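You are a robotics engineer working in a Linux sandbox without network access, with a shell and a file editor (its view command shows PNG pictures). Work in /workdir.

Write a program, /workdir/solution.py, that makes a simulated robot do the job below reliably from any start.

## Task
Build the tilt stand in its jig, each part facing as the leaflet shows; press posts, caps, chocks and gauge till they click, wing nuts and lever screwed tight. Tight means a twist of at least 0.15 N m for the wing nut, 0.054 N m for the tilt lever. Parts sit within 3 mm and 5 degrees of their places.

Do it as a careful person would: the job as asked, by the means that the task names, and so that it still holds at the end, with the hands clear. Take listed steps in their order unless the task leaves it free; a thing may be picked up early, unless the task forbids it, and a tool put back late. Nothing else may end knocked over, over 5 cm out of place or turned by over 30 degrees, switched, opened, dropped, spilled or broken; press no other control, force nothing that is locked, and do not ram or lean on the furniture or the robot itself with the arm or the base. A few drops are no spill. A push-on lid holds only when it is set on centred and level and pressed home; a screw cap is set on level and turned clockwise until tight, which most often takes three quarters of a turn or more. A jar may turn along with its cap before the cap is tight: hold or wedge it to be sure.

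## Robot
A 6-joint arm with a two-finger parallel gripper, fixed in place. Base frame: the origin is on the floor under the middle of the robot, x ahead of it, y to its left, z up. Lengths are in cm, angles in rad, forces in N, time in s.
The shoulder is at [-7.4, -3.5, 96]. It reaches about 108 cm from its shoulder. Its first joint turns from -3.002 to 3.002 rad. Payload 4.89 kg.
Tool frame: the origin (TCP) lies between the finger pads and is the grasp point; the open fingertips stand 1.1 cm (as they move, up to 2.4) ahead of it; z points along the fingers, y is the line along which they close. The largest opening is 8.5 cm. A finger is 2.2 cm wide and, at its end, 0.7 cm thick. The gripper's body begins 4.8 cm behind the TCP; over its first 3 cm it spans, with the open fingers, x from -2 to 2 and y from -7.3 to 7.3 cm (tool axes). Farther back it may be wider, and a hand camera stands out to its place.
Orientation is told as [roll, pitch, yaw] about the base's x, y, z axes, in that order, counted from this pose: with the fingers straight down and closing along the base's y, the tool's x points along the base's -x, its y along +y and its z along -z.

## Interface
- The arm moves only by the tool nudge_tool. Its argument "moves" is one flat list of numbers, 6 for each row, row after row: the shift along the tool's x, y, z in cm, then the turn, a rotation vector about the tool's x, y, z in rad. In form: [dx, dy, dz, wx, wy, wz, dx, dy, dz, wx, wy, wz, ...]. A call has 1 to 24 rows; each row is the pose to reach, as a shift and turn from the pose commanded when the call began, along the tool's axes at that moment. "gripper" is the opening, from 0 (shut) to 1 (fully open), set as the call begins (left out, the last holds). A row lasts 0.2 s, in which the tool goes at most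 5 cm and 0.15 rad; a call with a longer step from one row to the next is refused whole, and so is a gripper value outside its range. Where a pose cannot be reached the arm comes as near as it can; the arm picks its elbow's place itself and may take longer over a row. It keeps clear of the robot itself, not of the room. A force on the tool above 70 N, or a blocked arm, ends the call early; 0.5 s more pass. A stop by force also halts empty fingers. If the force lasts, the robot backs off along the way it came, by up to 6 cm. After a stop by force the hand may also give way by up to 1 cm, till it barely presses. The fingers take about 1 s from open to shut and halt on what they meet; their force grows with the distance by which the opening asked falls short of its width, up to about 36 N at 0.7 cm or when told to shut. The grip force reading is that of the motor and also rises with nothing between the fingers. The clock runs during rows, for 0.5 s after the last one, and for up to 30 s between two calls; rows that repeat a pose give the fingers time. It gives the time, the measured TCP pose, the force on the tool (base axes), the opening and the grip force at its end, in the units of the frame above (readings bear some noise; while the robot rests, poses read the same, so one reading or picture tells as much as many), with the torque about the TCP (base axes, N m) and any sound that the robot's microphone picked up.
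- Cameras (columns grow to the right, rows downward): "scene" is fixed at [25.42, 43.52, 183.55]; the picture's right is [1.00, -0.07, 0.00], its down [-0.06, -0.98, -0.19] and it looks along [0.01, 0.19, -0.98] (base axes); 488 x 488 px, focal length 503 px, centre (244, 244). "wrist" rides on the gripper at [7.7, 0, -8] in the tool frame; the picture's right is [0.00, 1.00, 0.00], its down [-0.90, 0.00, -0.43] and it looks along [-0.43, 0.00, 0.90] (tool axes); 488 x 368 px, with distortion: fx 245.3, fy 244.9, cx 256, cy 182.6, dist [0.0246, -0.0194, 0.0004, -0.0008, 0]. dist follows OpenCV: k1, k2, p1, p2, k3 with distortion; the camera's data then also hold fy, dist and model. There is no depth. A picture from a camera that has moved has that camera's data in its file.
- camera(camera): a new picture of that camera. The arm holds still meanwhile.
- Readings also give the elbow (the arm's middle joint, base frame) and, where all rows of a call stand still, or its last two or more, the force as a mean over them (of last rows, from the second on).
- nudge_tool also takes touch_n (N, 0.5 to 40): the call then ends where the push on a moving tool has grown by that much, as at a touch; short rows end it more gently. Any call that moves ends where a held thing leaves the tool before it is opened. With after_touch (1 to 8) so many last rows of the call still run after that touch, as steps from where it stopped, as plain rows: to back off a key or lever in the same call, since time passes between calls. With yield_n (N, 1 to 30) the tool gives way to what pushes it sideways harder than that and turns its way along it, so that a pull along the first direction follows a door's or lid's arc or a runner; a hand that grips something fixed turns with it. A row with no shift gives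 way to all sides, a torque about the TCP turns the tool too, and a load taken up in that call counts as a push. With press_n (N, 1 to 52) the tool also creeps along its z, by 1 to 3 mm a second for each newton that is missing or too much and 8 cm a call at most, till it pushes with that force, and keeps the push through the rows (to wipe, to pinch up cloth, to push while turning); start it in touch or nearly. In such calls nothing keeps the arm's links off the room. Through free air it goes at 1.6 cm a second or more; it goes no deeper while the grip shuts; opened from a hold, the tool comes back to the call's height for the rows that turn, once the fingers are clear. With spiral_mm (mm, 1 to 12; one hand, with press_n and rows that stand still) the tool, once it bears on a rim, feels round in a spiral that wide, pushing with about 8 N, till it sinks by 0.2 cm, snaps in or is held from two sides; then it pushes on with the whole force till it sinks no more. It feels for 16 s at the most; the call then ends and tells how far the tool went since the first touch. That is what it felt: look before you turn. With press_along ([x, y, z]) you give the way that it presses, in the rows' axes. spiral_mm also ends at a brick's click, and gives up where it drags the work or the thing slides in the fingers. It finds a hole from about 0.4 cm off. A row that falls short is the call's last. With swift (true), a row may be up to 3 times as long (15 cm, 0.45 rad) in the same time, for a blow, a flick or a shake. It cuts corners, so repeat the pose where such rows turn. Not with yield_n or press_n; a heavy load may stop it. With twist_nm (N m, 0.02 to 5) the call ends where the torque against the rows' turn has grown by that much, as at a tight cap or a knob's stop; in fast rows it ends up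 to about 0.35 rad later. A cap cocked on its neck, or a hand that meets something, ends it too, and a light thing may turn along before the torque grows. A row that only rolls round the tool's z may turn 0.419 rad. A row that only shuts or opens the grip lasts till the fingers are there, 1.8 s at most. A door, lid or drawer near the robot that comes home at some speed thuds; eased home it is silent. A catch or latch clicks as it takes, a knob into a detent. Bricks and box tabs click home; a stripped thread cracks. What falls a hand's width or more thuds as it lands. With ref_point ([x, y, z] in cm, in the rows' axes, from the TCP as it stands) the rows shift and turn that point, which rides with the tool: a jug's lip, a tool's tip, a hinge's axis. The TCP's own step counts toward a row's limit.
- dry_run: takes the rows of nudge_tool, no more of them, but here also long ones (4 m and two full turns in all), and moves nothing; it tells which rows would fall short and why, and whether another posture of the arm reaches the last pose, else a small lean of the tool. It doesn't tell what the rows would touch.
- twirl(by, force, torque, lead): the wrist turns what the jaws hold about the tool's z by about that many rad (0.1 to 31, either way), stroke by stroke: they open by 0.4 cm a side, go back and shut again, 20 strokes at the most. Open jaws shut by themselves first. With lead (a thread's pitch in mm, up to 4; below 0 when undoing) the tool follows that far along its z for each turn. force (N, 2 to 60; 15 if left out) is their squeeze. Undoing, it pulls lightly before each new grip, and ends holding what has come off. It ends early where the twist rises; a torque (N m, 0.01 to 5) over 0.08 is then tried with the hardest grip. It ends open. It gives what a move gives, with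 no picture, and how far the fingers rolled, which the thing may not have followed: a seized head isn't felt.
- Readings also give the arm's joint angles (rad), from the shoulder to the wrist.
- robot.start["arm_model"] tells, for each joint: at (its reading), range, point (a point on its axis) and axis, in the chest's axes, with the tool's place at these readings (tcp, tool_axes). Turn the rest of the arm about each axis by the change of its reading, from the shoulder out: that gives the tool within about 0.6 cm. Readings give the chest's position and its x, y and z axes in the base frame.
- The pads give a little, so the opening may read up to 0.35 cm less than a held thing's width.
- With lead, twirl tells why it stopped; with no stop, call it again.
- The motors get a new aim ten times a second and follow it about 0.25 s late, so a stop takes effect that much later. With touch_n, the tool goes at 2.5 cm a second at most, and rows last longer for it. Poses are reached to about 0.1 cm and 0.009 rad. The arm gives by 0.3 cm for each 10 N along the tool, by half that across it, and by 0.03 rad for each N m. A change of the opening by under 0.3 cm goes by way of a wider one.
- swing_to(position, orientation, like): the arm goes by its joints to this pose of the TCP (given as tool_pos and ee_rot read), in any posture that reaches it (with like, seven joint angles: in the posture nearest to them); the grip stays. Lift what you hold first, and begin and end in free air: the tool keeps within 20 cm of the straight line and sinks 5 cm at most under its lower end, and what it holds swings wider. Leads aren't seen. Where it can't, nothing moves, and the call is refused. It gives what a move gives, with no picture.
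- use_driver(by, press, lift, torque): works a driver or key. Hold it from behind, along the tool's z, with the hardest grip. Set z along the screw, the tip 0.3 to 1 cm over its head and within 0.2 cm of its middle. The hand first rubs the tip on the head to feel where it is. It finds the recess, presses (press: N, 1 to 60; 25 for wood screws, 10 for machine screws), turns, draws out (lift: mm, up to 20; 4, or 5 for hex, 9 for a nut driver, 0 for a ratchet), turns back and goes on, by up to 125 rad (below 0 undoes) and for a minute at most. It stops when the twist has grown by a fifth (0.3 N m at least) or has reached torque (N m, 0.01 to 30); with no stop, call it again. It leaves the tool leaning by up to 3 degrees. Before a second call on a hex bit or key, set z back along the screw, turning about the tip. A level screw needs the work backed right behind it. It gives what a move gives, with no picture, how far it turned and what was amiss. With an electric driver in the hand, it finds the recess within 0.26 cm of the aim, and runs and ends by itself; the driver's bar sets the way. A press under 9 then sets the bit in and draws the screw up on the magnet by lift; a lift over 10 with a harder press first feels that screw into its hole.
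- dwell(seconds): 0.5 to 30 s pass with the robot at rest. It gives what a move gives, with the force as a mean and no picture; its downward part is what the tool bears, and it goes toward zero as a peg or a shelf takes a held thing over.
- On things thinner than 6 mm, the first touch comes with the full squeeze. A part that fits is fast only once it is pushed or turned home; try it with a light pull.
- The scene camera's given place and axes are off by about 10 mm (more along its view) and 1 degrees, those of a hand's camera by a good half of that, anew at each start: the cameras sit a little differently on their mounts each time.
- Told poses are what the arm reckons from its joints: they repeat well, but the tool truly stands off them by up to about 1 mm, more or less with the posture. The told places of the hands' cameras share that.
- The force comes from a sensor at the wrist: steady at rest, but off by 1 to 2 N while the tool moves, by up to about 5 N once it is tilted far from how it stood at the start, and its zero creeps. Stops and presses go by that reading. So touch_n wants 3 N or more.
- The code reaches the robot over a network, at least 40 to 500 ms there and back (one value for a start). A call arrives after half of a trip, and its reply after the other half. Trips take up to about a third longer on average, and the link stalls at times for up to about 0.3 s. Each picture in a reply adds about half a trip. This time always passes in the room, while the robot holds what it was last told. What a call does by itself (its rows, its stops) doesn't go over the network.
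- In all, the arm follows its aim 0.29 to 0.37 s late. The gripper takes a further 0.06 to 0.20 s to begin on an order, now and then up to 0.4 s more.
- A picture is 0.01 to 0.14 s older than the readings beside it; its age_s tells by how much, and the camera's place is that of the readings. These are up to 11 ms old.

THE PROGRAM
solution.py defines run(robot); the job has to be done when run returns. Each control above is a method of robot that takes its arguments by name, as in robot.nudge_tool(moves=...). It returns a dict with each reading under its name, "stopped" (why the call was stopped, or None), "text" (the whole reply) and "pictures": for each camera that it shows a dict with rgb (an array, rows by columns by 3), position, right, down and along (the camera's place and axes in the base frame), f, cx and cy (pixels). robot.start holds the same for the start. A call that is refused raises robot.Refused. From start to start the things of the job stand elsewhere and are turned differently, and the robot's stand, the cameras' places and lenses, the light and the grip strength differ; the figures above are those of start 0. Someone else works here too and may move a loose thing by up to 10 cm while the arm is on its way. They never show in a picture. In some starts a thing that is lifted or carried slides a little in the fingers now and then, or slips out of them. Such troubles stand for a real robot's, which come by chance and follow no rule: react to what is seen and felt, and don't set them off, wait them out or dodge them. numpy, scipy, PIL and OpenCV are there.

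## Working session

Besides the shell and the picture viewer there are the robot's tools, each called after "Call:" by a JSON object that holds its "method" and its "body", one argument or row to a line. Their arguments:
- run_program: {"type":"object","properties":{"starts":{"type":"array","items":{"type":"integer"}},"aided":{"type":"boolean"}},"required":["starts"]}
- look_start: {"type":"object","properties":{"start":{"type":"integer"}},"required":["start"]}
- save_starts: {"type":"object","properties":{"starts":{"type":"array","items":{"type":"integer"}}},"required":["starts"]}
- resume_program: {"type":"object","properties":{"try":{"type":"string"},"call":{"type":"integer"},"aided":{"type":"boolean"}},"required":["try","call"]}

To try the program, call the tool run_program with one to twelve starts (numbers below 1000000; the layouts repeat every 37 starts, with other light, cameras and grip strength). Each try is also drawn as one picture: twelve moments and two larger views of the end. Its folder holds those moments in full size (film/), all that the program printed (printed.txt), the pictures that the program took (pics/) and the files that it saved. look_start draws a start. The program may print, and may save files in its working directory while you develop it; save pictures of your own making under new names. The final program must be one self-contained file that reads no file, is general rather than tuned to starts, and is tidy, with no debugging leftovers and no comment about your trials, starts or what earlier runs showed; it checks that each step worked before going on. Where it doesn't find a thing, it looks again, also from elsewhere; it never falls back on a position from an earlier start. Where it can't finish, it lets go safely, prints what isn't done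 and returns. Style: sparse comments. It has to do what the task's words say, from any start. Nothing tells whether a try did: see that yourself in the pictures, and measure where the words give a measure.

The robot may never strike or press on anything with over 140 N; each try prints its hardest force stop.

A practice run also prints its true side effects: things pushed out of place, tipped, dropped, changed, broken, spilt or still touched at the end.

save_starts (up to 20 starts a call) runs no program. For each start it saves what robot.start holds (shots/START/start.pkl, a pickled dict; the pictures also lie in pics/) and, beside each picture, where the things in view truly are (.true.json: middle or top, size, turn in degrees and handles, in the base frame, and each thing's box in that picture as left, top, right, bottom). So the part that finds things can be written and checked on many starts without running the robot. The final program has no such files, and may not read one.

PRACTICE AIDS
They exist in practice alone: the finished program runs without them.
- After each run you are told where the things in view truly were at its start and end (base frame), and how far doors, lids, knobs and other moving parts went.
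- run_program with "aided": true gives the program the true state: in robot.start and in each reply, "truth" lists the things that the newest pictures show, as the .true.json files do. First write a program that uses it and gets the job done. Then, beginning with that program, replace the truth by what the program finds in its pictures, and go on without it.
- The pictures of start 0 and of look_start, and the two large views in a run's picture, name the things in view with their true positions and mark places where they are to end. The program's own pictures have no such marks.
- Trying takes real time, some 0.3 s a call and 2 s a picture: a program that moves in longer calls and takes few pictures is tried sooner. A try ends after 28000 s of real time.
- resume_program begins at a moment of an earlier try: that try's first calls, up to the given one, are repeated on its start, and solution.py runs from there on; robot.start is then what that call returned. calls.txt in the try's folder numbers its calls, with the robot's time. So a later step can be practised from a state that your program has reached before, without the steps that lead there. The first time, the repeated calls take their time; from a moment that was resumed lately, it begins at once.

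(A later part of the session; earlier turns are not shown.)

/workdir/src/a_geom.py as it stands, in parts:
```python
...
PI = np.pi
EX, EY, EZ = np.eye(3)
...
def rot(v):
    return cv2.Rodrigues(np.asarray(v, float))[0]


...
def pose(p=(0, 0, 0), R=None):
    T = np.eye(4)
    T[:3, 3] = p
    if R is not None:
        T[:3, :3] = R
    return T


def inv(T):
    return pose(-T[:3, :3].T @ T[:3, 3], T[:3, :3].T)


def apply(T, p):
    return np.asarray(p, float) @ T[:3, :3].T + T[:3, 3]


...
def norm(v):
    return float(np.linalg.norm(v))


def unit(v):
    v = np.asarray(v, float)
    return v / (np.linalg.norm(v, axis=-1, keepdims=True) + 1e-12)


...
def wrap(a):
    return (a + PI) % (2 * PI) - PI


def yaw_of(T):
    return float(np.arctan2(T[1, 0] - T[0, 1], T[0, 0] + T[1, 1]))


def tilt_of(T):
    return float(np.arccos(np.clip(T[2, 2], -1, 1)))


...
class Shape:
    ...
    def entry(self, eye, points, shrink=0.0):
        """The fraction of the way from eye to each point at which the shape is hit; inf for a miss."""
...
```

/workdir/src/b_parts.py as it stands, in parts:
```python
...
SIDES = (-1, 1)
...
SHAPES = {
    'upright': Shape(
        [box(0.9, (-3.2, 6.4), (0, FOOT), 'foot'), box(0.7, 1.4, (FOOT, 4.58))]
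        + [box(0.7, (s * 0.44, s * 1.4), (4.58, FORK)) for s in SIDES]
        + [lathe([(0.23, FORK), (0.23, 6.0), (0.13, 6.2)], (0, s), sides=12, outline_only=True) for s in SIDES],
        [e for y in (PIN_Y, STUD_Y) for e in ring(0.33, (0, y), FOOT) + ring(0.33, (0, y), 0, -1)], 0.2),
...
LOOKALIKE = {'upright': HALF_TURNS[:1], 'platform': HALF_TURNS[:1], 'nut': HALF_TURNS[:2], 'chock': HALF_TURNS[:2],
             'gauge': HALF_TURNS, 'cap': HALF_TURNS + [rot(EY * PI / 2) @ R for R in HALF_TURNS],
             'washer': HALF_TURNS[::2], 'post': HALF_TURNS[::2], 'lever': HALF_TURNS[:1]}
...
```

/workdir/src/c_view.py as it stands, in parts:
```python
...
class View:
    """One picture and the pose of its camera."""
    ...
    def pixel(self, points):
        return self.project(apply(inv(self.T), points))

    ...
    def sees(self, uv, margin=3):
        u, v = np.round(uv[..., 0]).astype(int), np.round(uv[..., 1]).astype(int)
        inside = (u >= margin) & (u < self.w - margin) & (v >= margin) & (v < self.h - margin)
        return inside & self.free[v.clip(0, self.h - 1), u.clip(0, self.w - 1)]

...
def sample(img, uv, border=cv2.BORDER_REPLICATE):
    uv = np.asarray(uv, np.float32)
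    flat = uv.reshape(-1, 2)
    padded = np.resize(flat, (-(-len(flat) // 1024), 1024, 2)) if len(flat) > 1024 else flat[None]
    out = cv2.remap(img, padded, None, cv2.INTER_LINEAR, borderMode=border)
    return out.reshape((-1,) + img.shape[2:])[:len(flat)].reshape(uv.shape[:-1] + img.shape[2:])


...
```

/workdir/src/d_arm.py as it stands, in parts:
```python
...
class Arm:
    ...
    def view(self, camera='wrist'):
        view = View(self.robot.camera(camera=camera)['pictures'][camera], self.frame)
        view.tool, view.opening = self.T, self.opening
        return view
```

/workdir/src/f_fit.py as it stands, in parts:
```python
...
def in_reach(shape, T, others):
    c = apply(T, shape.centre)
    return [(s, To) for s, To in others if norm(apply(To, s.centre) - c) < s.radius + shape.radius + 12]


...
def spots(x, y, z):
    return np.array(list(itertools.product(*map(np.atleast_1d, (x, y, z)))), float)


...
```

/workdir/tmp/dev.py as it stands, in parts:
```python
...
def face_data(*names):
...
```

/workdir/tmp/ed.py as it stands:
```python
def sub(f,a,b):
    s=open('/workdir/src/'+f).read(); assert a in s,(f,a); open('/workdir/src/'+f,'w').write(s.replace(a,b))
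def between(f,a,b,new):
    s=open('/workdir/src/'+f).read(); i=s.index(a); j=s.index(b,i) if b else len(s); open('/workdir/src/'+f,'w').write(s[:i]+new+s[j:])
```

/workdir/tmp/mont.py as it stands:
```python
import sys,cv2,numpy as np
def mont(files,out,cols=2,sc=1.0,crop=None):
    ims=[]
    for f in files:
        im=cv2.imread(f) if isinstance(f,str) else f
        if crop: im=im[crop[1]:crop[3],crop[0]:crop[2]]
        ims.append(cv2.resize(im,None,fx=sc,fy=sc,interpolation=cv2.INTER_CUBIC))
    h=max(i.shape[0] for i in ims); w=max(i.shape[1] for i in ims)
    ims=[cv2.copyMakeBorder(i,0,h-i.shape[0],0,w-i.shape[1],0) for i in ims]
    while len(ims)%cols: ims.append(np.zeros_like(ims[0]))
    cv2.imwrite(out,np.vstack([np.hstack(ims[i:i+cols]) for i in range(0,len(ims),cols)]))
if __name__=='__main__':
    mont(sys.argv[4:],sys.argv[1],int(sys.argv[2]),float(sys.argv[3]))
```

View /workdir/tmp/a.png

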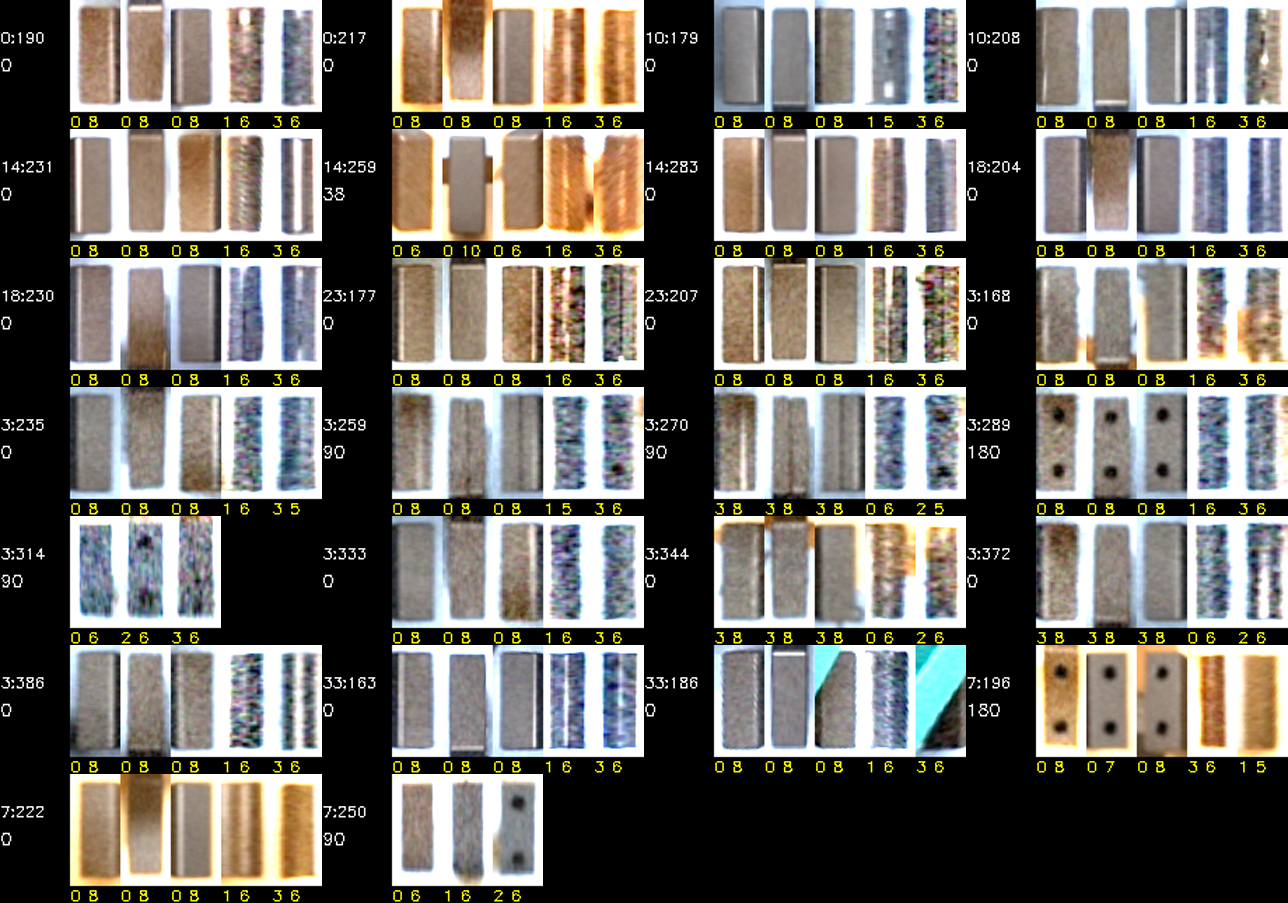

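```bash
cd /workdir && cat > tmp/t.py <<'E'
exec(open('/workdir/tmp/dev.py').read())
D=[d for d in face_data('014') if d['kind']=='cap']
xs=np.arange(-5,6)*0.1; ys=np.arange(-15,16)*0.1
G=np.stack(np.meshgrid(xs,ys,[.69]),-1)[:,:,0]
for d in D:
    c=SHAPES['cap'].centre; T=d['T']; out=[]
    for k in range(4):
        U=T@pose(c,rot(EY*k*PI/2)); s=''
        for v in d['V']:
            n=U[:3,2]; fr=unit(v.eye-apply(U,[0,0,.69]))@n
            if fr>0.25:
                P=apply(U,G); im=sample(v.img,v.pixel(P)).mean(2); im=im/(np.median(im)+1)
                r=im-np.median(im,0)   # cross profile removed
                r=r-np.median(r[:,[0,1,2,-3,-2,-1]],1)[:,None]
                sd=1.48*np.median(abs(r))
                holes=max(min(-r[4+j:7+j,4+i:7+i].mean(),-r[24+j:27+j,4+i:7+i].mean()) for i in(-1,0,1) for j in (-1,0,1))
                p=im[np.r_[:3,8:23,28:31]].mean(0)
                seam=max(min(p[i-2],p[i+2])-p[i] for i in (4,5,6))
                s+=f' ({sd:.2f} h{holes:.2f} s{seam:.3f})'
        if s: out.append((-n[2],f'k{k} up{n[2]:.1f}'+s))
    print(d['run'][9:],d['n'],d['tilt'],' | '.join(s for _,s in sorted(out)))
E
python3 tmp/t.py
```

```text
0 190 0 k0 up1.0 (0.05 h-0.03 s0.023) (0.05 h0.02 s-0.037) (0.04 h0.01 s0.003) | k1 up0.0 (0.15 h-0.24 s-0.390) | k3 up-0.0 (0.11 h0.04 s-0.188)
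0 217 0 k0 up1.0 (0.06 h0.06 s0.007) (0.07 h-0.09 s-0.023) (0.03 h0.00 s-0.010) | k1 up0.0 (0.10 h0.23 s-0.689) | k3 up-0.0 (0.08 h0.12 s-0.197)
10 179 0 k0 up1.0 (0.03 h-0.00 s-0.050) (0.02 h0.01 s-0.002) (0.04 h0.01 s-0.007) | k1 up0.0 (0.07 h-0.17 s-0.194) | k3 up-0.0 (0.16 h-0.05 s0.245)
10 208 0 k0 up1.0 (0.04 h0.03 s-0.046) (0.04 h-0.01 s0.023) (0.03 h-0.00 s0.006) | k3 up0.0 (0.12 h0.04 s-0.214) | k1 up-0.0 (0.09 h-0.31 s-0.390)
14 231 0 k0 up1.0 (0.02 h0.00 s0.002) (0.03 h-0.01 s-0.009) (0.04 h0.03 s0.008) | k3 up0.0 (0.07 h-0.09 s-1.031) | k1 up-0.0 (0.09 h-0.03 s-0.203)
14 259 38 k0 up0.8 (0.04 h-0.00 s0.005) (0.02 h0.00 s0.003) (0.03 h0.02 s-0.016) | k1 up0.0 (0.07 h0.00 s0.036) | k3 up-0.0 (0.08 h0.04 s-0.036)
14 283 0 k0 up1.0 (0.05 h0.00 s-0.019) (0.02 h0.00 s0.003) (0.01 h0.01 s-0.024) | k3 up0.0 (0.07 h0.01 s0.021) | k1 up-0.0 (0.07 h0.04 s-0.277)
18 204 0 k0 up1.0 (0.03 h-0.00 s0.002) (0.06 h-0.05 s-0.021) (0.02 h0.03 s-0.014) | k1 up0.0 (0.07 h-0.03 s0.040) | k3 up-0.0 (0.09 h-0.03 s-0.139)
18 230 0 k0 up1.0 (0.04 h-0.00 s-0.009) (0.05 h-0.00 s0.011) (0.03 h-0.00 s-0.001) | k1 up0.0 (0.10 h0.02 s0.035) | k3 up-0.0 (0.09 h-0.07 s-0.193)
23 177 0 k0 up1.0 (0.06 h0.03 s0.011) (0.05 h-0.01 s-0.014) (0.12 h0.02 s0.023) | k1 up0.0 (0.26 h-0.08 s-0.011) | k3 up-0.0 (0.15 h0.10 s0.314)
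23 207 0 k0 up1.0 (0.08 h-0.09 s0.019) (0.06 h0.06 s0.011) (0.04 h0.03 s0.013) | k3 up0.0 (0.23 h-0.09 s0.151) | k1 up-0.0 (0.21 h-0.53 s-0.097)
3 168 0 k0 up1.0 (0.08 h0.05 s0.003) (0.06 h0.04 s0.004) (0.03 h-0.02 s0.029) | k1 up0.0 (0.18 h0.13 s0.025) | k3 up-0.0 (0.13 h0.17 s-0.316)
3 235 0 k0 up1.0 (0.04 h0.00 s0.010) (0.06 h0.08 s-0.057) (0.08 h0.04 s0.034) | k1 up0.1 (0.21 h-0.01 s-0.083) | k3 up-0.1 (0.13 h-0.12 s-0.031)
3 259 90 k0 up1.0 (0.08 h-0.04 s-0.034) (0.07 h0.01 s0.218) (0.05 h-0.01 s0.244) | k3 up0.0 (0.17 h0.30 s0.054) | k1 up-0.0 (0.17 h-0.11 s0.026)
3 270 90 k3 up1.0 (0.09 h-0.14 s0.084) (0.07 h-0.06 s0.199) (0.04 h-0.03 s0.241) | k0 up0.0 (0.16 h-0.06 s0.008) | k2 up-0.0 (0.19 h0.55 s-0.115)
3 289 180 k0 up1.0 (0.13 h0.42 s0.039) (0.11 h0.71 s0.024) (0.08 h0.80 s0.036) | k3 up0.0 (0.14 h0.02 s-0.023) | k1 up-0.0 (0.18 h-0.05 s-0.105)
3 314 90 k2 up0.0 (0.18 h0.33 s0.047) | k3 up-0.0 (0.17 h0.07 s0.166) | k0 up-0.0 (0.15 h0.01 s0.127)
3 333 0 k0 up1.0 (0.04 h-0.01 s0.035) (0.08 h-0.00 s0.010) (0.09 h-0.01 s-0.027) | k3 up0.0 (0.16 h0.09 s-0.054) | k1 up-0.0 (0.22 h-0.08 s0.114)
3 344 0 k3 up1.0 (0.06 h0.00 s0.027) (0.05 h0.01 s0.021) (0.04 h0.03 s0.002) | k0 up0.0 (0.14 h0.03 s-0.235) | k2 up-0.0 (0.17 h-0.05 s-0.080)
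3 372 0 k3 up1.0 (0.10 h0.02 s0.037) (0.06 h0.07 s-0.006) (0.04 h-0.02 s0.008) | k0 up0.0 (0.15 h-0.03 s-0.183) | k2 up-0.0 (0.21 h-0.33 s-0.887)
3 386 0 k0 up1.0 (0.05 h0.01 s0.014) (0.07 h0.03 s-0.018) (0.07 h0.02 s-0.027) | k1 up0.0 (0.19 h-0.10 s-0.066) | k3 up-0.0 (0.11 h0.02 s-0.788)
33 163 0 k0 up1.0 (0.04 h0.03 s-0.015) (0.05 h0.01 s-0.003) (0.03 h-0.02 s0.002) | k1 up0.0 (0.14 h0.16 s-0.179) | k3 up-0.0 (0.17 h0.01 s-0.157)
33 186 0 k0 up1.0 (0.05 h0.03 s0.014) (0.03 h-0.01 s-0.008) (0.09 h-0.06 s0.050) | k3 up0.0 (0.37 h0.36 s-0.116) | k1 up-0.0 (0.14 h0.12 s-0.256)
7 196 180 k0 up1.0 (0.11 h0.55 s0.023) (0.04 h0.78 s0.022) (0.05 h0.72 s0.030) | k3 up0.1 (0.10 h-0.02 s-0.161) | k1 up-0.1 (0.04 h0.03 s-0.089)
7 222 0 k0 up1.0 (0.04 h0.01 s-0.019) (0.04 h0.00 s-0.003) (0.02 h0.01 s-0.004) | k3 up0.0 (0.06 h0.02 s-0.094) | k1 up-0.0 (0.06 h-0.07 s-0.471)
7 250 90 k0 up0.0 (0.06 h0.02 s0.008) | k2 up-0.0 (0.07 h0.52 s0.008) | k1 up-0.0 (0.07 h-0.01 s0.010)
```

```bash
cd /workdir && cat > tmp/t.py <<'E'
exec(open('/workdir/tmp/dev.py').read())
D=[d for d in face_data('014') if d['kind']=='gauge']
rows=[]
for d in D:
    c=SHAPES['gauge'].centre; T=d['T']
    tiles=[]
    for k in range(4):
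        U=T@pose(c,rot(EX*k*PI/2)); h,w=((1.485,.99),(.99,1.485))[k%2]
        for v in d['V']:
            n=U[:3,2]; fr=unit(v.eye-apply(U,[0,0,h]))@n
            if fr>0.15:
                g=np.stack(np.meshgrid(np.linspace(-2.1,2.1,84),np.linspace(1.7,-1.7,68),[h]),-1)[:,:,0]
                im=sample(v.img,v.pixel(apply(U,g)))
                im=(255*np.clip(im/255,0,1)**0.6).astype(np.uint8)[...,::-1].copy()
                im=np.vstack([im,np.zeros((12,84,3),np.uint8)])
                cv2.putText(im,f'{k} {fr*10:.0f}',(0,78),0,0.35,(0,255,255))
                tiles.append((-round(n[2],1),k,im))
    tiles=[t[2] for t in sorted(tiles,key=lambda t:t[:2])]
    lab=np.zeros((80,50,3),np.uint8); cv2.putText(lab,d['run'][9:]+':'+str(d['n']),(0,30),0,0.35,(255,255,255)); cv2.putText(lab,str(d['tilt']),(0,50),0,0.4,(255,255,255))
    rows.append(np.hstack([lab]+tiles))
mont(rows,'tmp/a.png',2,1.4)
E
python3 tmp/t.py
```

```text
(no output)
```

View /workdir/tmp/a.png

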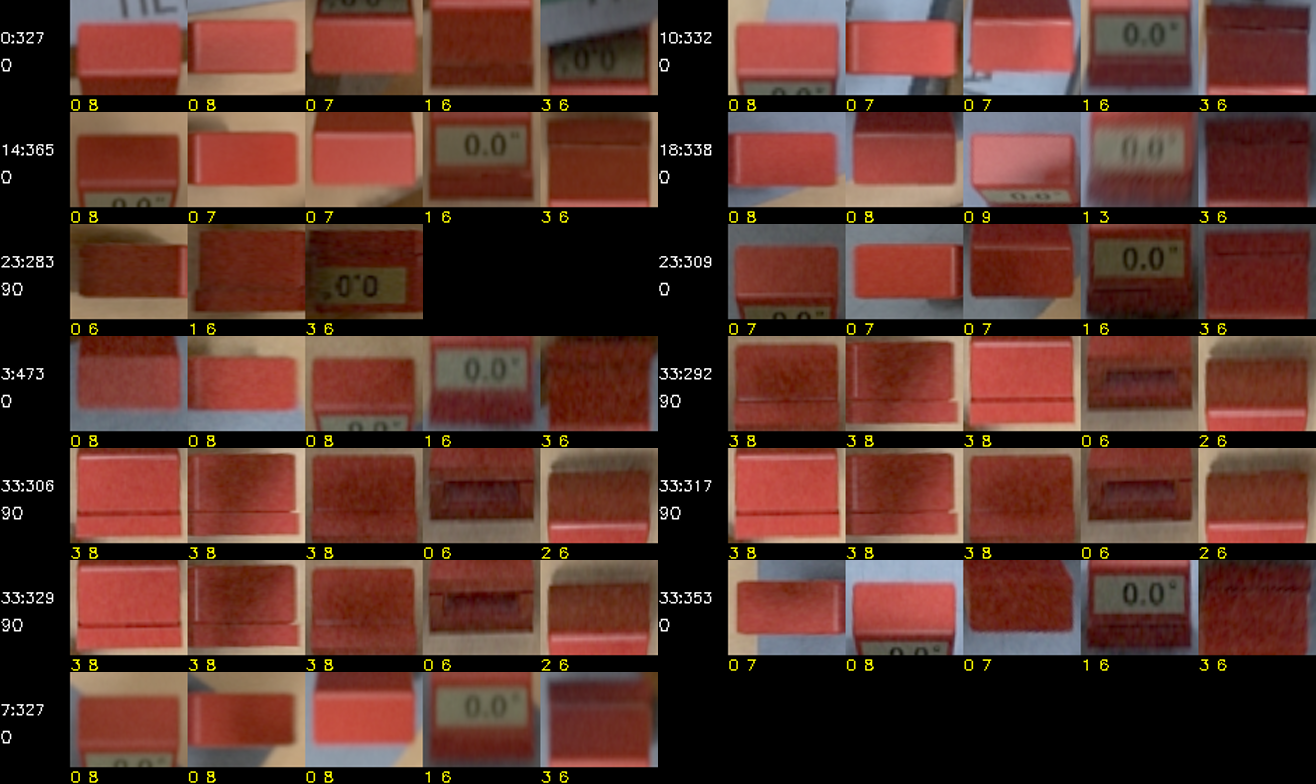

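```bash
cd /workdir && cat > tmp/e.py <<'E'
exec(open('/workdir/tmp/ed.py').read())
between('f_fit.py','def seam(x, y):',None,'''def seam(x, y, normal, contrast):
    return spots(x, y, 0.66), (-0.22 * EZ, 0.22 * EZ), normal, 2, contrast


# what tells look-alike poses apart: points on a mark, steps to plain surface beside it, the face's normal,
# the layer of View.tone in which the mark is lower, and by how much
RUN, DOT = np.linspace(-1, 1, 15), np.array([-0.07, 0, 0.07])
MARKS = {
    'cap': [(spots(DOT, np.r_[DOT - 1, DOT + 1], 0), (-0.48 * EY, 0.48 * EY), -EZ, 2, 0.45)]
           + [seam(s * 0.69, 1.4 * RUN, s * EX, 0.18) for s in SIDES],
    'gauge': [(spots(1.2 * RUN, -0.99, (2.0, 2.3)), (-1.45 * EZ,), -EY, 0, 0.7),
              (spots(0.9 * RUN, DOT, 0), (-0.7 * EY, 0.7 * EY), -EZ, 2, 0.25)]
             + [seam(1.5 * RUN, s * 0.99, s * EY, 0.14) for s in SIDES] + [seam(s * 1.89, 0.7 * RUN, s * EX, 0.14) for s in SIDES],
    'post': [(spots(DOT, DOT, 0), (-0.47 * EX, 0.47 * EX), -EZ, 2, 0.45)],
}
GAUGE_RED = 1.3


def mark_odds(mark, T, view, others):
    """The log odds from one view that a mark is where the pose has it."""
    points, steps, normal, layer, contrast = mark
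    points, normal = apply(T, points), T[:3, :3] @ normal
    steps = np.array(steps) @ T[:3, :3].T

    def read(p):
        shown = view.sees(view.pixel(p))
        for shape, To in others:
            shown &= shape.entry(apply(inv(To), view.eye), apply(inv(To), p + 0.15 * normal), -0.05) > 1
        return sample(view.tone - view.tint, view.pixel(p))[shown, layer] if shown.mean() > 0.6 else None

    frontal = unit(view.eye - points.mean(0)) @ normal
    readings = []
    for shift in np.outer((-0.08, 0, 0.08), unit(steps[0])) if frontal > 0.2 else ():
        on, *beside = (read(points + shift + step) for step in [0, *steps])
        beside = [np.array([GAUGE_RED]) if b is None and layer == 0 else b for b in beside]
        if on is not None and all(b is not None for b in beside):
            readings.append((min(b.mean() for b in beside) - on.mean(), max(b.std() for b in beside)))
    if not readings:
        return 0.0
    seen, grain = max(readings)
    odds = contrast * (seen - contrast / 2) / (0.2 * contrast + 0.6 * grain) ** 2
    # on an upright face a seam is lost among highlights
    trust = max(normal[2], 0.1) if contrast < 0.2 else 1
    return np.clip(odds, -3, 5) * trust * min(1, 3 * (frontal - 0.15))


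def facing(kind, T, views, others):
    """The look-alike of a pose whose holes, seam and display are where the views show them, and its lead in log odds."""
    if kind not in MARKS:
        return T, np.inf
    centre, others = SHAPES[kind].centre, in_reach(SHAPES[kind], T, others)
    options = [T @ pose(centre - R @ centre, R) for R in LOOKALIKE[kind]]
    scores = [0.7 * U[2, 2] + sum(mark_odds(mark, U, view, others) for view in views for mark in MARKS[kind]) for U in options]
    best = int(np.argmax(scores))
    rivals = [s for s, U in zip(scores, options) if (inv(U) @ options[best])[2, 2] < 0.9 or (kind == 'gauge' and U is not options[best])]
    return options[best], scores[best] - max(rivals)
''')
E
python3 tmp/e.py; cat > tmp/t_face.py <<'E'
exec(open('/workdir/tmp/dev.py').read())
t0=time.time()
for d in sorted(face_data(*sys.argv[1:]),key=lambda d:d['kind']):
    U,lead=facing(d['kind'],d['T'],d['V'],d['others'])
    tl=np.degrees(tilt_of(U)); dy=np.degrees(wrap(yaw_of(U)-np.radians(d['yaw'])))
    bad=abs(tl-d['tilt'])>10 or (d['kind']=='gauge' and d['tilt']<20 and abs(dy)>10)
    print(d['kind'],d['run'],d['n'],d['tilt'],round(tl),round(dy),'lead',round(lead,1),'BAD'*int(bad))
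print(time.time()-t0)
E
python3 tmp/t_face.py 014
```

```text
cap 014_start0 190 0 0 180 lead 6.7 
cap 014_start0 217 0 0 179 lead 3.4 
cap 014_start10 179 0 0 0 lead 10.4 
cap 014_start10 208 0 1 -180 lead 9.9 
cap 014_start14 231 0 0 180 lead 9.2 
cap 014_start14 259 38 38 -180 lead 9.4 
cap 014_start14 283 0 1 180 lead 9.8 
cap 014_start18 204 0 0 -180 lead 8.4 
cap 014_start18 230 0 0 -180 lead 6.1 
cap 014_start23 177 0 0 -180 lead 8.4 
cap 014_start23 207 0 0 0 lead 5.2 
cap 014_start3 168 0 1 1 lead 7.0 
cap 014_start3 235 0 3 0 lead 5.6 
cap 014_start3 259 90 90 0 lead 6.6 
cap 014_start3 270 90 88 0 lead 7.5 
cap 014_start3 289 180 180 -119 lead 12.9 
cap 014_start3 314 90 90 180 lead 5.1 
cap 014_start3 333 0 1 -179 lead 6.5 
cap 014_start3 344 0 1 -180 lead 7.0 
cap 014_start3 372 0 2 -180 lead 6.9 
cap 014_start3 386 0 1 180 lead 6.8 
cap 014_start33 163 0 0 -180 lead 10.1 
cap 014_start33 186 0 0 0 lead 8.7 
cap 014_start7 196 180 176 -165 lead 11.8 
cap 014_start7 222 0 0 180 lead 7.4 
cap 014_start7 250 90 90 0 lead 5.1 
gauge 014_start0 327 0 0 0 lead 8.0 
gauge 014_start10 332 0 0 0 lead 8.0 
gauge 014_start14 365 0 1 0 lead 8.0 
gauge 014_start18 338 0 0 0 lead 5.3 
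gauge 014_start23 283 90 90 -17 lead 8.0 
gauge 014_start23 309 0 0 -1 lead 8.0 
gauge 014_start3 473 0 1 0 lead 8.0 
gauge 014_start33 292 90 90 180 lead 1.1 
gauge 014_start33 306 90 90 0 lead 6.5 
gauge 014_start33 317 90 90 -1 lead 4.9 
gauge 014_start33 329 90 90 -1 lead 7.0 
gauge 014_start33 353 0 0 0 lead 8.0 
gauge 014_start7 327 0 0 0 lead 8.0 
14.94055962562561
```

```bash
cd /workdir && cat > tmp/t.py <<'E'
exec(open('/workdir/tmp/dev.py').read())
for d in face_data('014'):
  if d['run']=='014_start33' and d['n'] in (292,306,317):
    kind='gauge';T=d['T'];centre=SHAPES[kind].centre
    for R in LOOKALIKE[kind]:
        U=T@pose(centre-R@centre,R)
        print(d['n'],U[2,:3].round(1),np.array([[mark_odds(m,U,v,d['others']) for m in MARKS[kind]] for v in d['V']]).round(1).tolist())
    U=facing(kind,T,d['V'],d['others'])[0]
    for v in d['V']:
        print(np.array([sample(v.tone,v.pixel(apply(U,spots(1.5*RUN,0.99*np.sign(U[2,1]),z))))[:,2].mean() for z in np.r_[0.3:1.05:0.06,2.0:2.7:0.06]]).round(2))
E
python3 tmp/t.py
```

```text
292 [-0.  1.  0.] [[0.0, 0.0, 0.0, -0.8, 0.0, 0.0], [0.0, 0.0, 0.0, -0.1, 0.0, 0.0], [0.0, -3.0, 0.0, -1.8, 0.0, 0.0]]
292 [ 0. -1.  0.] [[-3.0, 0.0, -0.8, 0.0, 0.0, 0.0], [-3.0, 0.0, -0.1, 0.0, 0.0, 0.0], [-3.0, -3.0, -1.8, 0.0, 0.0, 0.0]]
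292 [-0. -1. -0.] [[-3.0, -3.0, 0.1, 0.0, 0.0, 0.0], [-3.0, 0.0, -0.9, 0.0, -0.0, 0.0], [-2.5, 0.0, -3.0, 0.0, 0.0, 0.0]]
292 [ 0.  1. -0.] [[0.0, -3.0, 0.0, 0.1, 0.0, 0.0], [0.0, 0.0, 0.0, -0.9, 0.0, -0.0], [0.0, 0.0, 0.0, -3.0, 0.0, 0.0]]
[3.38 3.38 3.35 3.31 3.27 3.2  3.14 3.11 3.1  3.1  3.08 3.05 2.99 3.33 3.25 2.98 3.13 3.29 3.34 3.36 3.37 3.39 3.41 3.43 3.43]
[3.06 3.09 3.11 3.08 3.07 3.05 3.07 3.11 3.15 3.16 3.16 3.19 3.2  3.33 3.22 3.36 3.53 3.59 3.61 3.63 3.63 3.65 3.67 3.67 3.67]
[4.03 4.03 4.03 4.04 4.04 4.03 4.04 4.04 4.04 4.05 4.05 4.06 4.07 3.65 3.59 3.67 3.96 4.16 4.16 4.15 4.13 4.13 4.14 4.14 4.13]
306 [-0.  1.  0.] [[0.0, -2.9, 0.0, -1.4, 0.0, 0.0], [0.0, 0.0, 0.0, -0.2, -0.1, 0.0], [0.0, 0.0, 0.0, -1.3, 0.0, 0.0]]
306 [ 0. -1.  0.] [[-3.0, -2.9, -1.4, 0.0, 0.0, 0.0], [-3.0, 0.0, -0.2, 0.0, 0.0, -0.1], [-3.0, 0.0, -1.3, 0.0, 0.0, 0.0]]
306 [-0. -1. -0.] [[-2.2, 0.0, 4.7, 0.0, 0.0, 0.0], [-3.0, 0.0, -0.5, 0.0, -0.0, 0.0], [-3.0, -3.0, -0.7, 0.0, 0.0, 0.0]]
306 [ 0.  1. -0.] [[0.0, 0.0, 0.0, 4.7, 0.0, 0.0], [0.0, 0.0, 0.0, -0.5, 0.0, -0.0], [0.0, -3.0, 0.0, -0.7, 0.0, 0.0]]
[4.03 4.03 4.03 4.03 4.04 4.04 4.01 3.74 3.43 3.47 3.65 3.93 4.   3.97 3.97 3.96 3.96 3.96 3.94 3.93 3.93 3.93 3.93 3.94 3.95]
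[3.77 3.75 3.74 3.75 3.76 3.75 3.73 3.73 3.73 3.46 3.3  3.56 3.61 3.3  3.27 3.26 3.24 3.22 3.23 3.25 3.23 3.21 3.21 3.22 3.22]
[3.3  3.28 3.25 3.23 3.17 3.11 3.07 3.02 2.92 2.83 2.77 2.89 2.91 2.98 3.   3.04 3.07 3.05 3.06 3.09 3.14 3.19 3.21 3.23 3.25]
317 [0. 1. 0.] [[0.0, -3.0, 0.0, -1.6, 0.0, 0.0], [0.0, 0.0, 0.0, -0.2, 0.0, 0.0], [0.0, 0.0, 0.0, -1.7, 0.0, 0.0]]
317 [-0. -1.  0.] [[-3.0, -3.0, -1.6, 0.0, 0.0, 0.0], [-3.0, 0.0, -0.2, 0.0, 0.0, 0.0], [-3.0, 0.0, -1.7, 0.0, 0.0, 0.0]]
317 [ 0. -1. -0.] [[-1.8, 0.0, 3.0, 0.0, 0.0, 0.0], [-3.0, 0.0, -0.8, 0.0, -0.1, 0.0], [-3.0, -3.0, -0.6, 0.0, 0.0, 0.0]]
317 [-0.  1. -0.] [[0.0, 0.0, 0.0, 3.0, 0.0, 0.0], [0.0, 0.0, 0.0, -0.8, 0.0, -0.1], [0.0, -3.0, 0.0, -0.6, 0.0, 0.0]]
[4.15 4.14 4.14 4.14 4.15 4.16 4.12 3.94 3.55 3.54 3.78 4.   4.12 4.05 4.06 4.06 4.06 4.05 4.04 4.03 4.02 4.02 4.02 4.04 4.07]
[3.66 3.64 3.63 3.64 3.62 3.63 3.63 3.62 3.53 3.22 3.22 3.34 3.44 3.17 3.16 3.15 3.15 3.13 3.1  3.08 3.09 3.08 3.08 3.11 3.11]
[3.42 3.4  3.37 3.34 3.31 3.25 3.19 3.12 3.05 2.96 2.93 2.98 2.98 3.1  3.14 3.18 3.22 3.23 3.25 3.28 3.28 3.27 3.3  3.33 3.36]
```

```bash
cd /workdir && cat > tmp/t.py <<'E'
exec(open('/workdir/tmp/dev.py').read())
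for d in face_data('014'):
  if d['run']=='014_start33' and d['n'] in (306,317):
    U=facing('gauge',d['T'],d['V'],d['others'])[0]
    for v in d['V']:
        if unit(v.eye-U[:3,3])@U[:3,2]<-.2:
          for l in (0,1,2):
            print(np.array([sample(v.tone,v.pixel(apply(U,spots(0.9*RUN,y,0))))[:,l].mean() for y in np.arange(-1,1.01,0.1)]).round(2))
          print('x',np.array([sample(v.tone,v.pixel(apply(U,spots(x,0.2*RUN,0))))[:,2].mean() for x in np.arange(-1.9,1.91,0.2)]).round(2))
  if d['kind']=='gauge' and d['tilt']==0:
    U=facing('gauge',d['T'],d['V'],d['others'])[0]
    for v in d['V']:
        if unit(v.eye-U[:3,3])@U[:3,1]>.3: print(d['run'],np.array([sample(v.tone,v.pixel(apply(U,spots(1.5*RUN,0.99,z))))[:,2].mean() for z in np.r_[0.4:1.15:0.06]]).round(2))
  if d['kind']=='cap' and d['tilt']==90:
    U=facing('cap',d['T'],d['V'],d['others'])[0]
    for v in d['V']:
        if abs(U[2,0])>.9: print('cap',np.array([sample(v.tone,v.pixel(apply(U,spots(0.69*np.sign(U[2,0]),1.4*RUN,z))))[:,2].mean() for z in np.r_[0.4:1.15:0.06]]).round(2))
E
python3 tmp/t.py
```

```text
014_start0 [2.69 2.69 2.69 2.67 2.66 2.65 2.7  2.79 2.89 2.95 2.97 2.95 2.93]
014_start10 [2.84 2.86 2.88 2.9  2.88 2.83 2.87 3.04 3.21 3.24 3.2  3.16 3.12]
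014_start14 [2.75 2.77 2.8  2.83 2.86 2.84 2.81 2.76 2.75 2.96 3.18 3.19 3.13]
014_start18 [2.39 2.37 2.37 2.37 2.37 2.37 2.36 2.38 2.45 2.56 2.65 2.66 2.67]
014_start23 [2.65 2.65 2.65 2.68 2.7  2.69 2.59 2.53 2.68 2.83 2.86 2.86 2.84]
cap [3.04 3.04 3.05 3.13 3.23 3.34 3.36 3.35 3.27 3.2  3.14 3.17 3.26]
cap [3.34 3.35 3.33 3.27 3.17 3.1  3.16 3.26 3.3  3.29 3.28 3.29 3.31]
cap [3.77 3.77 3.77 3.76 3.71 3.6  3.52 3.55 3.65 3.74 3.77 3.79 3.82]
cap [2.96 2.96 2.93 2.91 2.91 3.09 3.27 3.44 3.33 3.18 2.99 2.92 2.9 ]
cap [3.35 3.34 3.35 3.31 3.19 3.1  3.12 3.21 3.3  3.35 3.36 3.36 3.35]
cap [3.87 3.91 3.92 3.9  3.78 3.63 3.62 3.67 3.78 3.82 3.84 3.86 3.93]
014_start3 [2.69 2.7  2.68 2.65 2.61 2.56 2.51 2.53 2.56 2.61 2.66 2.69 2.7 ]
[0.36 0.68 1.07 1.26 1.34 1.34 1.29 1.29 1.11 1.03 1.06 1.1  1.21 1.47 1.69 1.62 1.08 1.15 1.22 1.3  1.32]
[0.23 0.42 0.62 0.54 0.45 0.34 0.23 0.16 0.08 0.03 0.03 0.05 0.05 0.11 0.17 0.22 0.3  0.42 0.5  0.53 0.47]
[3.8  3.24 2.68 2.63 2.65 2.74 2.85 2.85 3.   3.04 2.95 2.87 2.72 2.46 2.29 2.46 3.19 3.2  3.14 3.09 3.15]
x [3.34 2.97 3.08 2.61 2.76 2.9  2.88 2.81 2.83 2.89 2.99 2.95 3.11 3.02 3.05 2.87 2.69 2.88 2.88 3.53]
[0.39 0.68 1.09 1.28 1.38 1.38 1.28 1.25 1.09 0.97 0.97 1.04 1.18 1.44 1.74 1.69 1.09 1.09 1.16 1.22 1.23]
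[ 0.23  0.37  0.57  0.55  0.49  0.4   0.29  0.21  0.12  0.06  0.03  0.   -0.02  0.    0.05  0.16  0.28  0.39  0.48  0.51  0.43]
[3.86 3.34 2.8  2.69 2.69 2.77 2.93 2.97 3.13 3.22 3.17 3.06 2.88 2.62 2.39 2.54 3.29 3.36 3.31 3.27 3.34]
x [3.64 3.13 3.17 3.03 3.15 3.17 3.11 3.   3.1  3.06 3.17 3.1  3.1  3.13 3.15 3.09 2.68 3.06 3.17 3.62]
014_start33 [2.46 2.53 2.61 2.66 2.64 2.53 2.44 2.45 2.59 2.72 2.78 2.76 2.73]
014_start7 [2.94 2.94 2.95 2.96 2.97 2.98 3.07 3.15 3.25 3.36 3.37 3.37 3.33]
```

```bash
cd /workdir && cat > tmp/e.py <<'E'
exec(open('/workdir/tmp/ed.py').read())
between('f_fit.py','def seam(x, y, normal','def facing(','''def seam(x, y, z, normal):
    return 'seam', spots(x, y, z), (-0.22 * EZ, 0.22 * EZ), normal, 0.17


# what tells look-alike poses apart: points on a mark, steps to plain surface beside it, the face's normal
# and the contrast to expect
RUN, DOT = np.linspace(-1, 1, 15), np.array([-0.07, 0, 0.07])
MARKS = {
    'cap': [('hole', spots(DOT, np.r_[DOT - 1, DOT + 1], 0), (-0.48 * EY, 0.48 * EY), -EZ, 0.45)]
           + [seam(s * 0.69, 1.4 * RUN, 0.71, s * EX) for s in SIDES],
    'gauge': [('display', spots(1.2 * RUN, -0.99, (2.0, 2.3)), (-1.45 * EZ,), -EY, 0.7),
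              ('slot', spots(0.9 * RUN, DOT, 0), (-0.7 * EY, 0.7 * EY), -EZ, 0.35)]
             + [seam(1.5 * RUN, s * 0.99, 0.8, s * EY) for s in SIDES] + [seam(s * 1.89, 0.7 * RUN, 0.8, s * EX) for s in SIDES],
    'post': [('hole', spots(DOT, DOT, 0), (-0.47 * EX, 0.47 * EX), -EZ, 0.45)],
}
GAUGE_TONE = np.array([[1.3, 0, 0]])


def mark_odds(mark, T, view, others):
    """The log odds from one view that a mark is where the pose has it."""
    name, points, steps, normal, contrast = mark
    points, steps, normal = apply(T, points), np.array(steps) @ T[:3, :3].T, T[:3, :3] @ normal
    layer = 0 if name == 'display' else 2

    def read(p):
        shown = view.sees(view.pixel(p))
        for shape, To in others:
            shown &= shape.entry(apply(inv(To), view.eye), apply(inv(To), p + 0.15 * normal), -0.05) > 1
        return sample(view.tone, view.pixel(p))[shown] - view.tint if shown.mean() > 0.6 else None

    frontal = unit(view.eye - points.mean(0)) @ normal
    readings = []
    for shift in np.outer((-0.08, 0, 0.08), unit(steps[0])) if frontal > 0.2 else ():
        on, *beside = (read(points + shift + step) for step in [0, *steps])
        beside = [GAUGE_TONE if b is None and name == 'display' else b for b in beside]
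        if on is not None and all(b is not None for b in beside):
            lower = np.array([b.mean(0) - on.mean(0) for b in beside])
            readings.append((norm(lower.mean(0)) if name == 'slot' else lower[:, layer].min(), max(b[:, layer].std() for b in beside)))
    if not readings:
        return 0.0
    seen, grain = max(readings)
    odds = contrast * (seen - contrast / 2) / (0.2 * contrast + 0.6 * grain) ** 2
    # on an upright face a seam is lost among highlights
    trust = {'seam': max(normal[2], 0.1), 'slot': 0.5}.get(name, 1)
    return np.clip(odds, -3, 5) * trust * min(1, 3 * (frontal - 0.15))


''')
E
python3 tmp/e.py; python3 tmp/t_face.py 014 | awk '{printf "%s %s:%s t%s/%s %s %s %s | ",$1,substr($2,10),$3,$4,$5,$6,$8,$9} NR%4==0{print ""}'
```

```text
cap 0:190 t0/0 180 6.6  | cap 0:217 t0/0 179 3.2  | cap 10:179 t0/0 180 10.4  | cap 10:208 t0/1 -180 9.6  | 
cap 14:231 t0/0 180 9.0  | cap 14:259 t38/38 -180 9.2  | cap 14:283 t0/1 0 9.8  | cap 18:204 t0/0 0 8.4  | 
cap 18:230 t0/0 -180 6.0  | cap 23:177 t0/0 0 8.6  | cap 23:207 t0/0 0 4.9  | cap 3:168 t0/1 1 6.0  | 
cap 3:235 t0/3 0 5.9  | cap 3:259 t90/90 -180 9.8  | cap 3:270 t90/88 0 5.7  | cap 3:289 t180/180 -119 13.1  | 
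cap 3:314 t90/90 180 5.0  | cap 3:333 t0/1 -179 6.5  | cap 3:344 t0/1 0 6.8  | cap 3:372 t0/2 -180 6.1  | 
cap 3:386 t0/1 180 7.1  | cap 33:163 t0/0 -180 9.9  | cap 33:186 t0/0 0 8.6  | cap 7:196 t180/176 -165 12.4  | 
cap 7:222 t0/0 180 7.1  | cap 7:250 t90/90 0 5.1  | gauge 0:327 t0/0 0 7.5  | gauge 10:332 t0/0 0 8.0  | 
gauge 14:365 t0/1 0 8.0  | gauge 18:338 t0/0 0 5.3  | gauge 23:283 t90/90 -17 8.0  | gauge 23:309 t0/0 -1 8.0  | 
gauge 3:473 t0/1 0 8.0  | gauge 33:292 t90/90 0 8.5  | gauge 33:306 t90/90 0 8.2  | gauge 33:317 t90/90 -1 7.8  | 
gauge 33:329 t90/90 -1 7.0  | gauge 33:353 t0/0 0 8.0  | gauge 7:327 t0/0 0 5.8  | 5.53014349937439 : t/    | 
```

```bash
cd /workdir && for r in 14 18 0 7; do echo == $r; grep -n -A22 "inspect platform" runs/014_start$r/notes.txt | grep -v -e "spot \[" -e "changed" | cut -d- -f2- | cut -c1-170 | awk '/SITS platform/{print;exit}{print}' ; done; grep -h sound runs/014*/notes.txt
```

```text
== 14
51:151 t237 inspect platform 617 0.76 9 [21.307 8.896 2.265] 0.001
151 t237 plan True 0.62 2.82 2.82 value -1.122 slant 0.13 0.131 G [-0.316 -7.2 3.543] to [0 0 5.8] 0
153 t241 last look [-0.029 0.036 -0.025 -0.001 0.002 0.001] 276 368
157 t247 grip platform 0.62 0.81 -0.026 0.01 [0.06 -0.2 -0.19]
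159 t250    > stopped in row 4: the held thing left the tool; the commanded pose is now the measured one
160 t252 LOST platform 0 [20.156 3.242 13.224]
57:173 t270 inspect platform 578 0.76 9 [21.247 8.132 2.265] 0.002
173 t270 plan True 0.62 2.82 2.82 value -0.978 slant 0.002 0 G [0 -7.2 3.445] to [0 0 5.8] 0
175 t275 last look [0.018 -0.009 -0.002 -0.001 -0.001 -0.002] 316 397
182 t285 grip platform 0.62 0.81 0.018 0.003 [-0.37 0.201 0.03]
185 t290 feel 104 0.63 [0.042 -0.039 -0.868 -0.032 -0.006 -0]
185 t290 host [-0.037 -0.078 0.2 0.001 -0.002 0.001] 127 145
190 t299 down 0 -0.252 1 [0.401 0.399 0.5] [-0.032 0.055]
193 t302 SITS platform [-0.065 -0.011 0.021 -0.006 0.012 0.005] 199 390
== 18
46:143 t227 inspect platform 351 0.76 9 [21.345 8.89 2.27] 0.002
143 t227 plan True 0.62 2.82 2.82 value -0.978 slant 0.002 0 G [0 -7.2 3.445] to [0 0 5.8] 0
145 t232 last look [-0.022 0.026 -0.021 0.005 0.003 0.003] 263 350
155 t245 grip platform 0.62 0.8 -0.038 0.011 [0.27 0.07 0.26]
157 t248    > stopped in row 4: the held thing left the tool; the commanded pose is now the measured one
158 t249 LOST platform 0 [19.814 2.91 14.154]
52:171 t267 inspect platform 272 0.75 9 [21.399 7.624 2.27] 0.001
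171 t267 plan True 0.57 1.77 1.77 value -0.485 slant 0.654 0.654 G [-1.653 4.905 3.679] to [0 0 5.8] 0
173 t272 last look [0.002 0.024 0.03 -0.002 -0 -0.004] 258 320
180 t282 grip platform 0.57 0.59 0.024 0.039 [1.83 -0.52 0.05]
183 t286 feel 150 0.76 [-0.002 0.067 0.017 0.016 0.011 0.005]
183 t286 host [0.018 0.008 0.002 0 -0 -0] 47 48
188 t293 down 0 0.784 1 [1.7 0 -1] [-0.031 0.045]
190 t294 feel 113 0.61 [0.271 -0.07 -0.705 -0.003 -0.136 0.004]
190 t294 host [0.03 -0.018 -0.002 0 -0 0.001] 48 52
195 t303 down 1 -0.248 1 [1.3 1.7 0.5] [-0.003 -0.085]
198 t306 SITS platform [0.1 -0.006 0.16 -0.004 -0.002 -0.003] 304 370
== 0
54:164 t252 inspect platform 416 0.74 9 [21.314 8.915 2.268] 0.002
164 t252 plan True 0.57 1.77 1.77 value -0.485 slant 0.655 0.654 G [-1.653 4.905 3.679] to [0 0 5.8] 0
166 t258 last look [-0.062 0.035 0.034 -0.002 0 -0.002] 272 335
173 t267 grip platform 0.57 0.6 0.007 -0.017 [2.29 0.801 -0.25]
176 t272 feel 151 0.75 [-0.013 0.061 -0.011 0.008 -0 0.001]
176 t272 host [-0.067 0.029 0.055 0 -0 0.001] 44 45
181 t280 down 0 0.156 1 [2.4 0.701 -1.6] [-0.004 0.039]
184 t283 SITS platform [-0.059 0.073 0.194 -0.005 -0.002 -0.001] 264 331
== 7
54:162 t251 inspect platform 402 0.71 9 [21.315 8.953 2.165] 0.003
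162 t251 plan True 0.57 1.77 1.77 value 0.379 slant 0.003 0 G [-0 4.905 3.564] to [0 0 5.8] 0
164 t259 last look [-0.007 -0.04 0.029 0.003 0.004 -0.001] 219 328
172 t270 grip platform 0.57 0.59 -0.042 -0.018 [-0.021 -0.233 0.11]
175 t274 feel 111 0.76 [-0.001 -0.004 -0.061 0.008 -0.003 -0]
175 t274 host [-0.07 0.062 -0.006 0 0 -0.001] 91 99
180 t281 down 0 0.92 1 [0.07 0.636 -1.2] [0.016 0.052]
182 t282 feel 103 0.73 [-0.04 -0.017 0.028 -0.002 0.002 -0.001]
182 t282 host [0.061 0.028 0.02 -0 -0 -0.001] 88 98
187 t290 down 1 0.108 1 [-0.424 0.141 -1.2] [-0.039 0.033]
190 t293 SITS platform [0.079 0.102 0.149 0.003 0.001 -0.002] 236 318
29 t59 sound True 0.149 [-0.1 0.2 1]
29 t62 sound True 0.014 [0.283 -0.141 0.6]
29 t56 sound True 0.016 [-0.299 0.301 1.1]
29 t53 sound True 0.112 [0.565 -0.566 0.2]
29 t52 sound True 0.054 [0.3 0.5 0.5]
29 t56 sound True 0.068 [0 0.2 0.4]
29 t56 sound True 0.178 [0.071 0.778 0.5]
29 t59 sound True -0.012 [0.7 -0.2 0.3]
29 t60 sound True -0.015 [-0 -0.424 0.2]
29 t65 sound True 0.051 [1.131 -0.566 0.5]
29 t60 sound True 0.054 [-0.354 -0.354 0.6]
29 t58 sound True 0.01 [-0 0.283 0.3]
```

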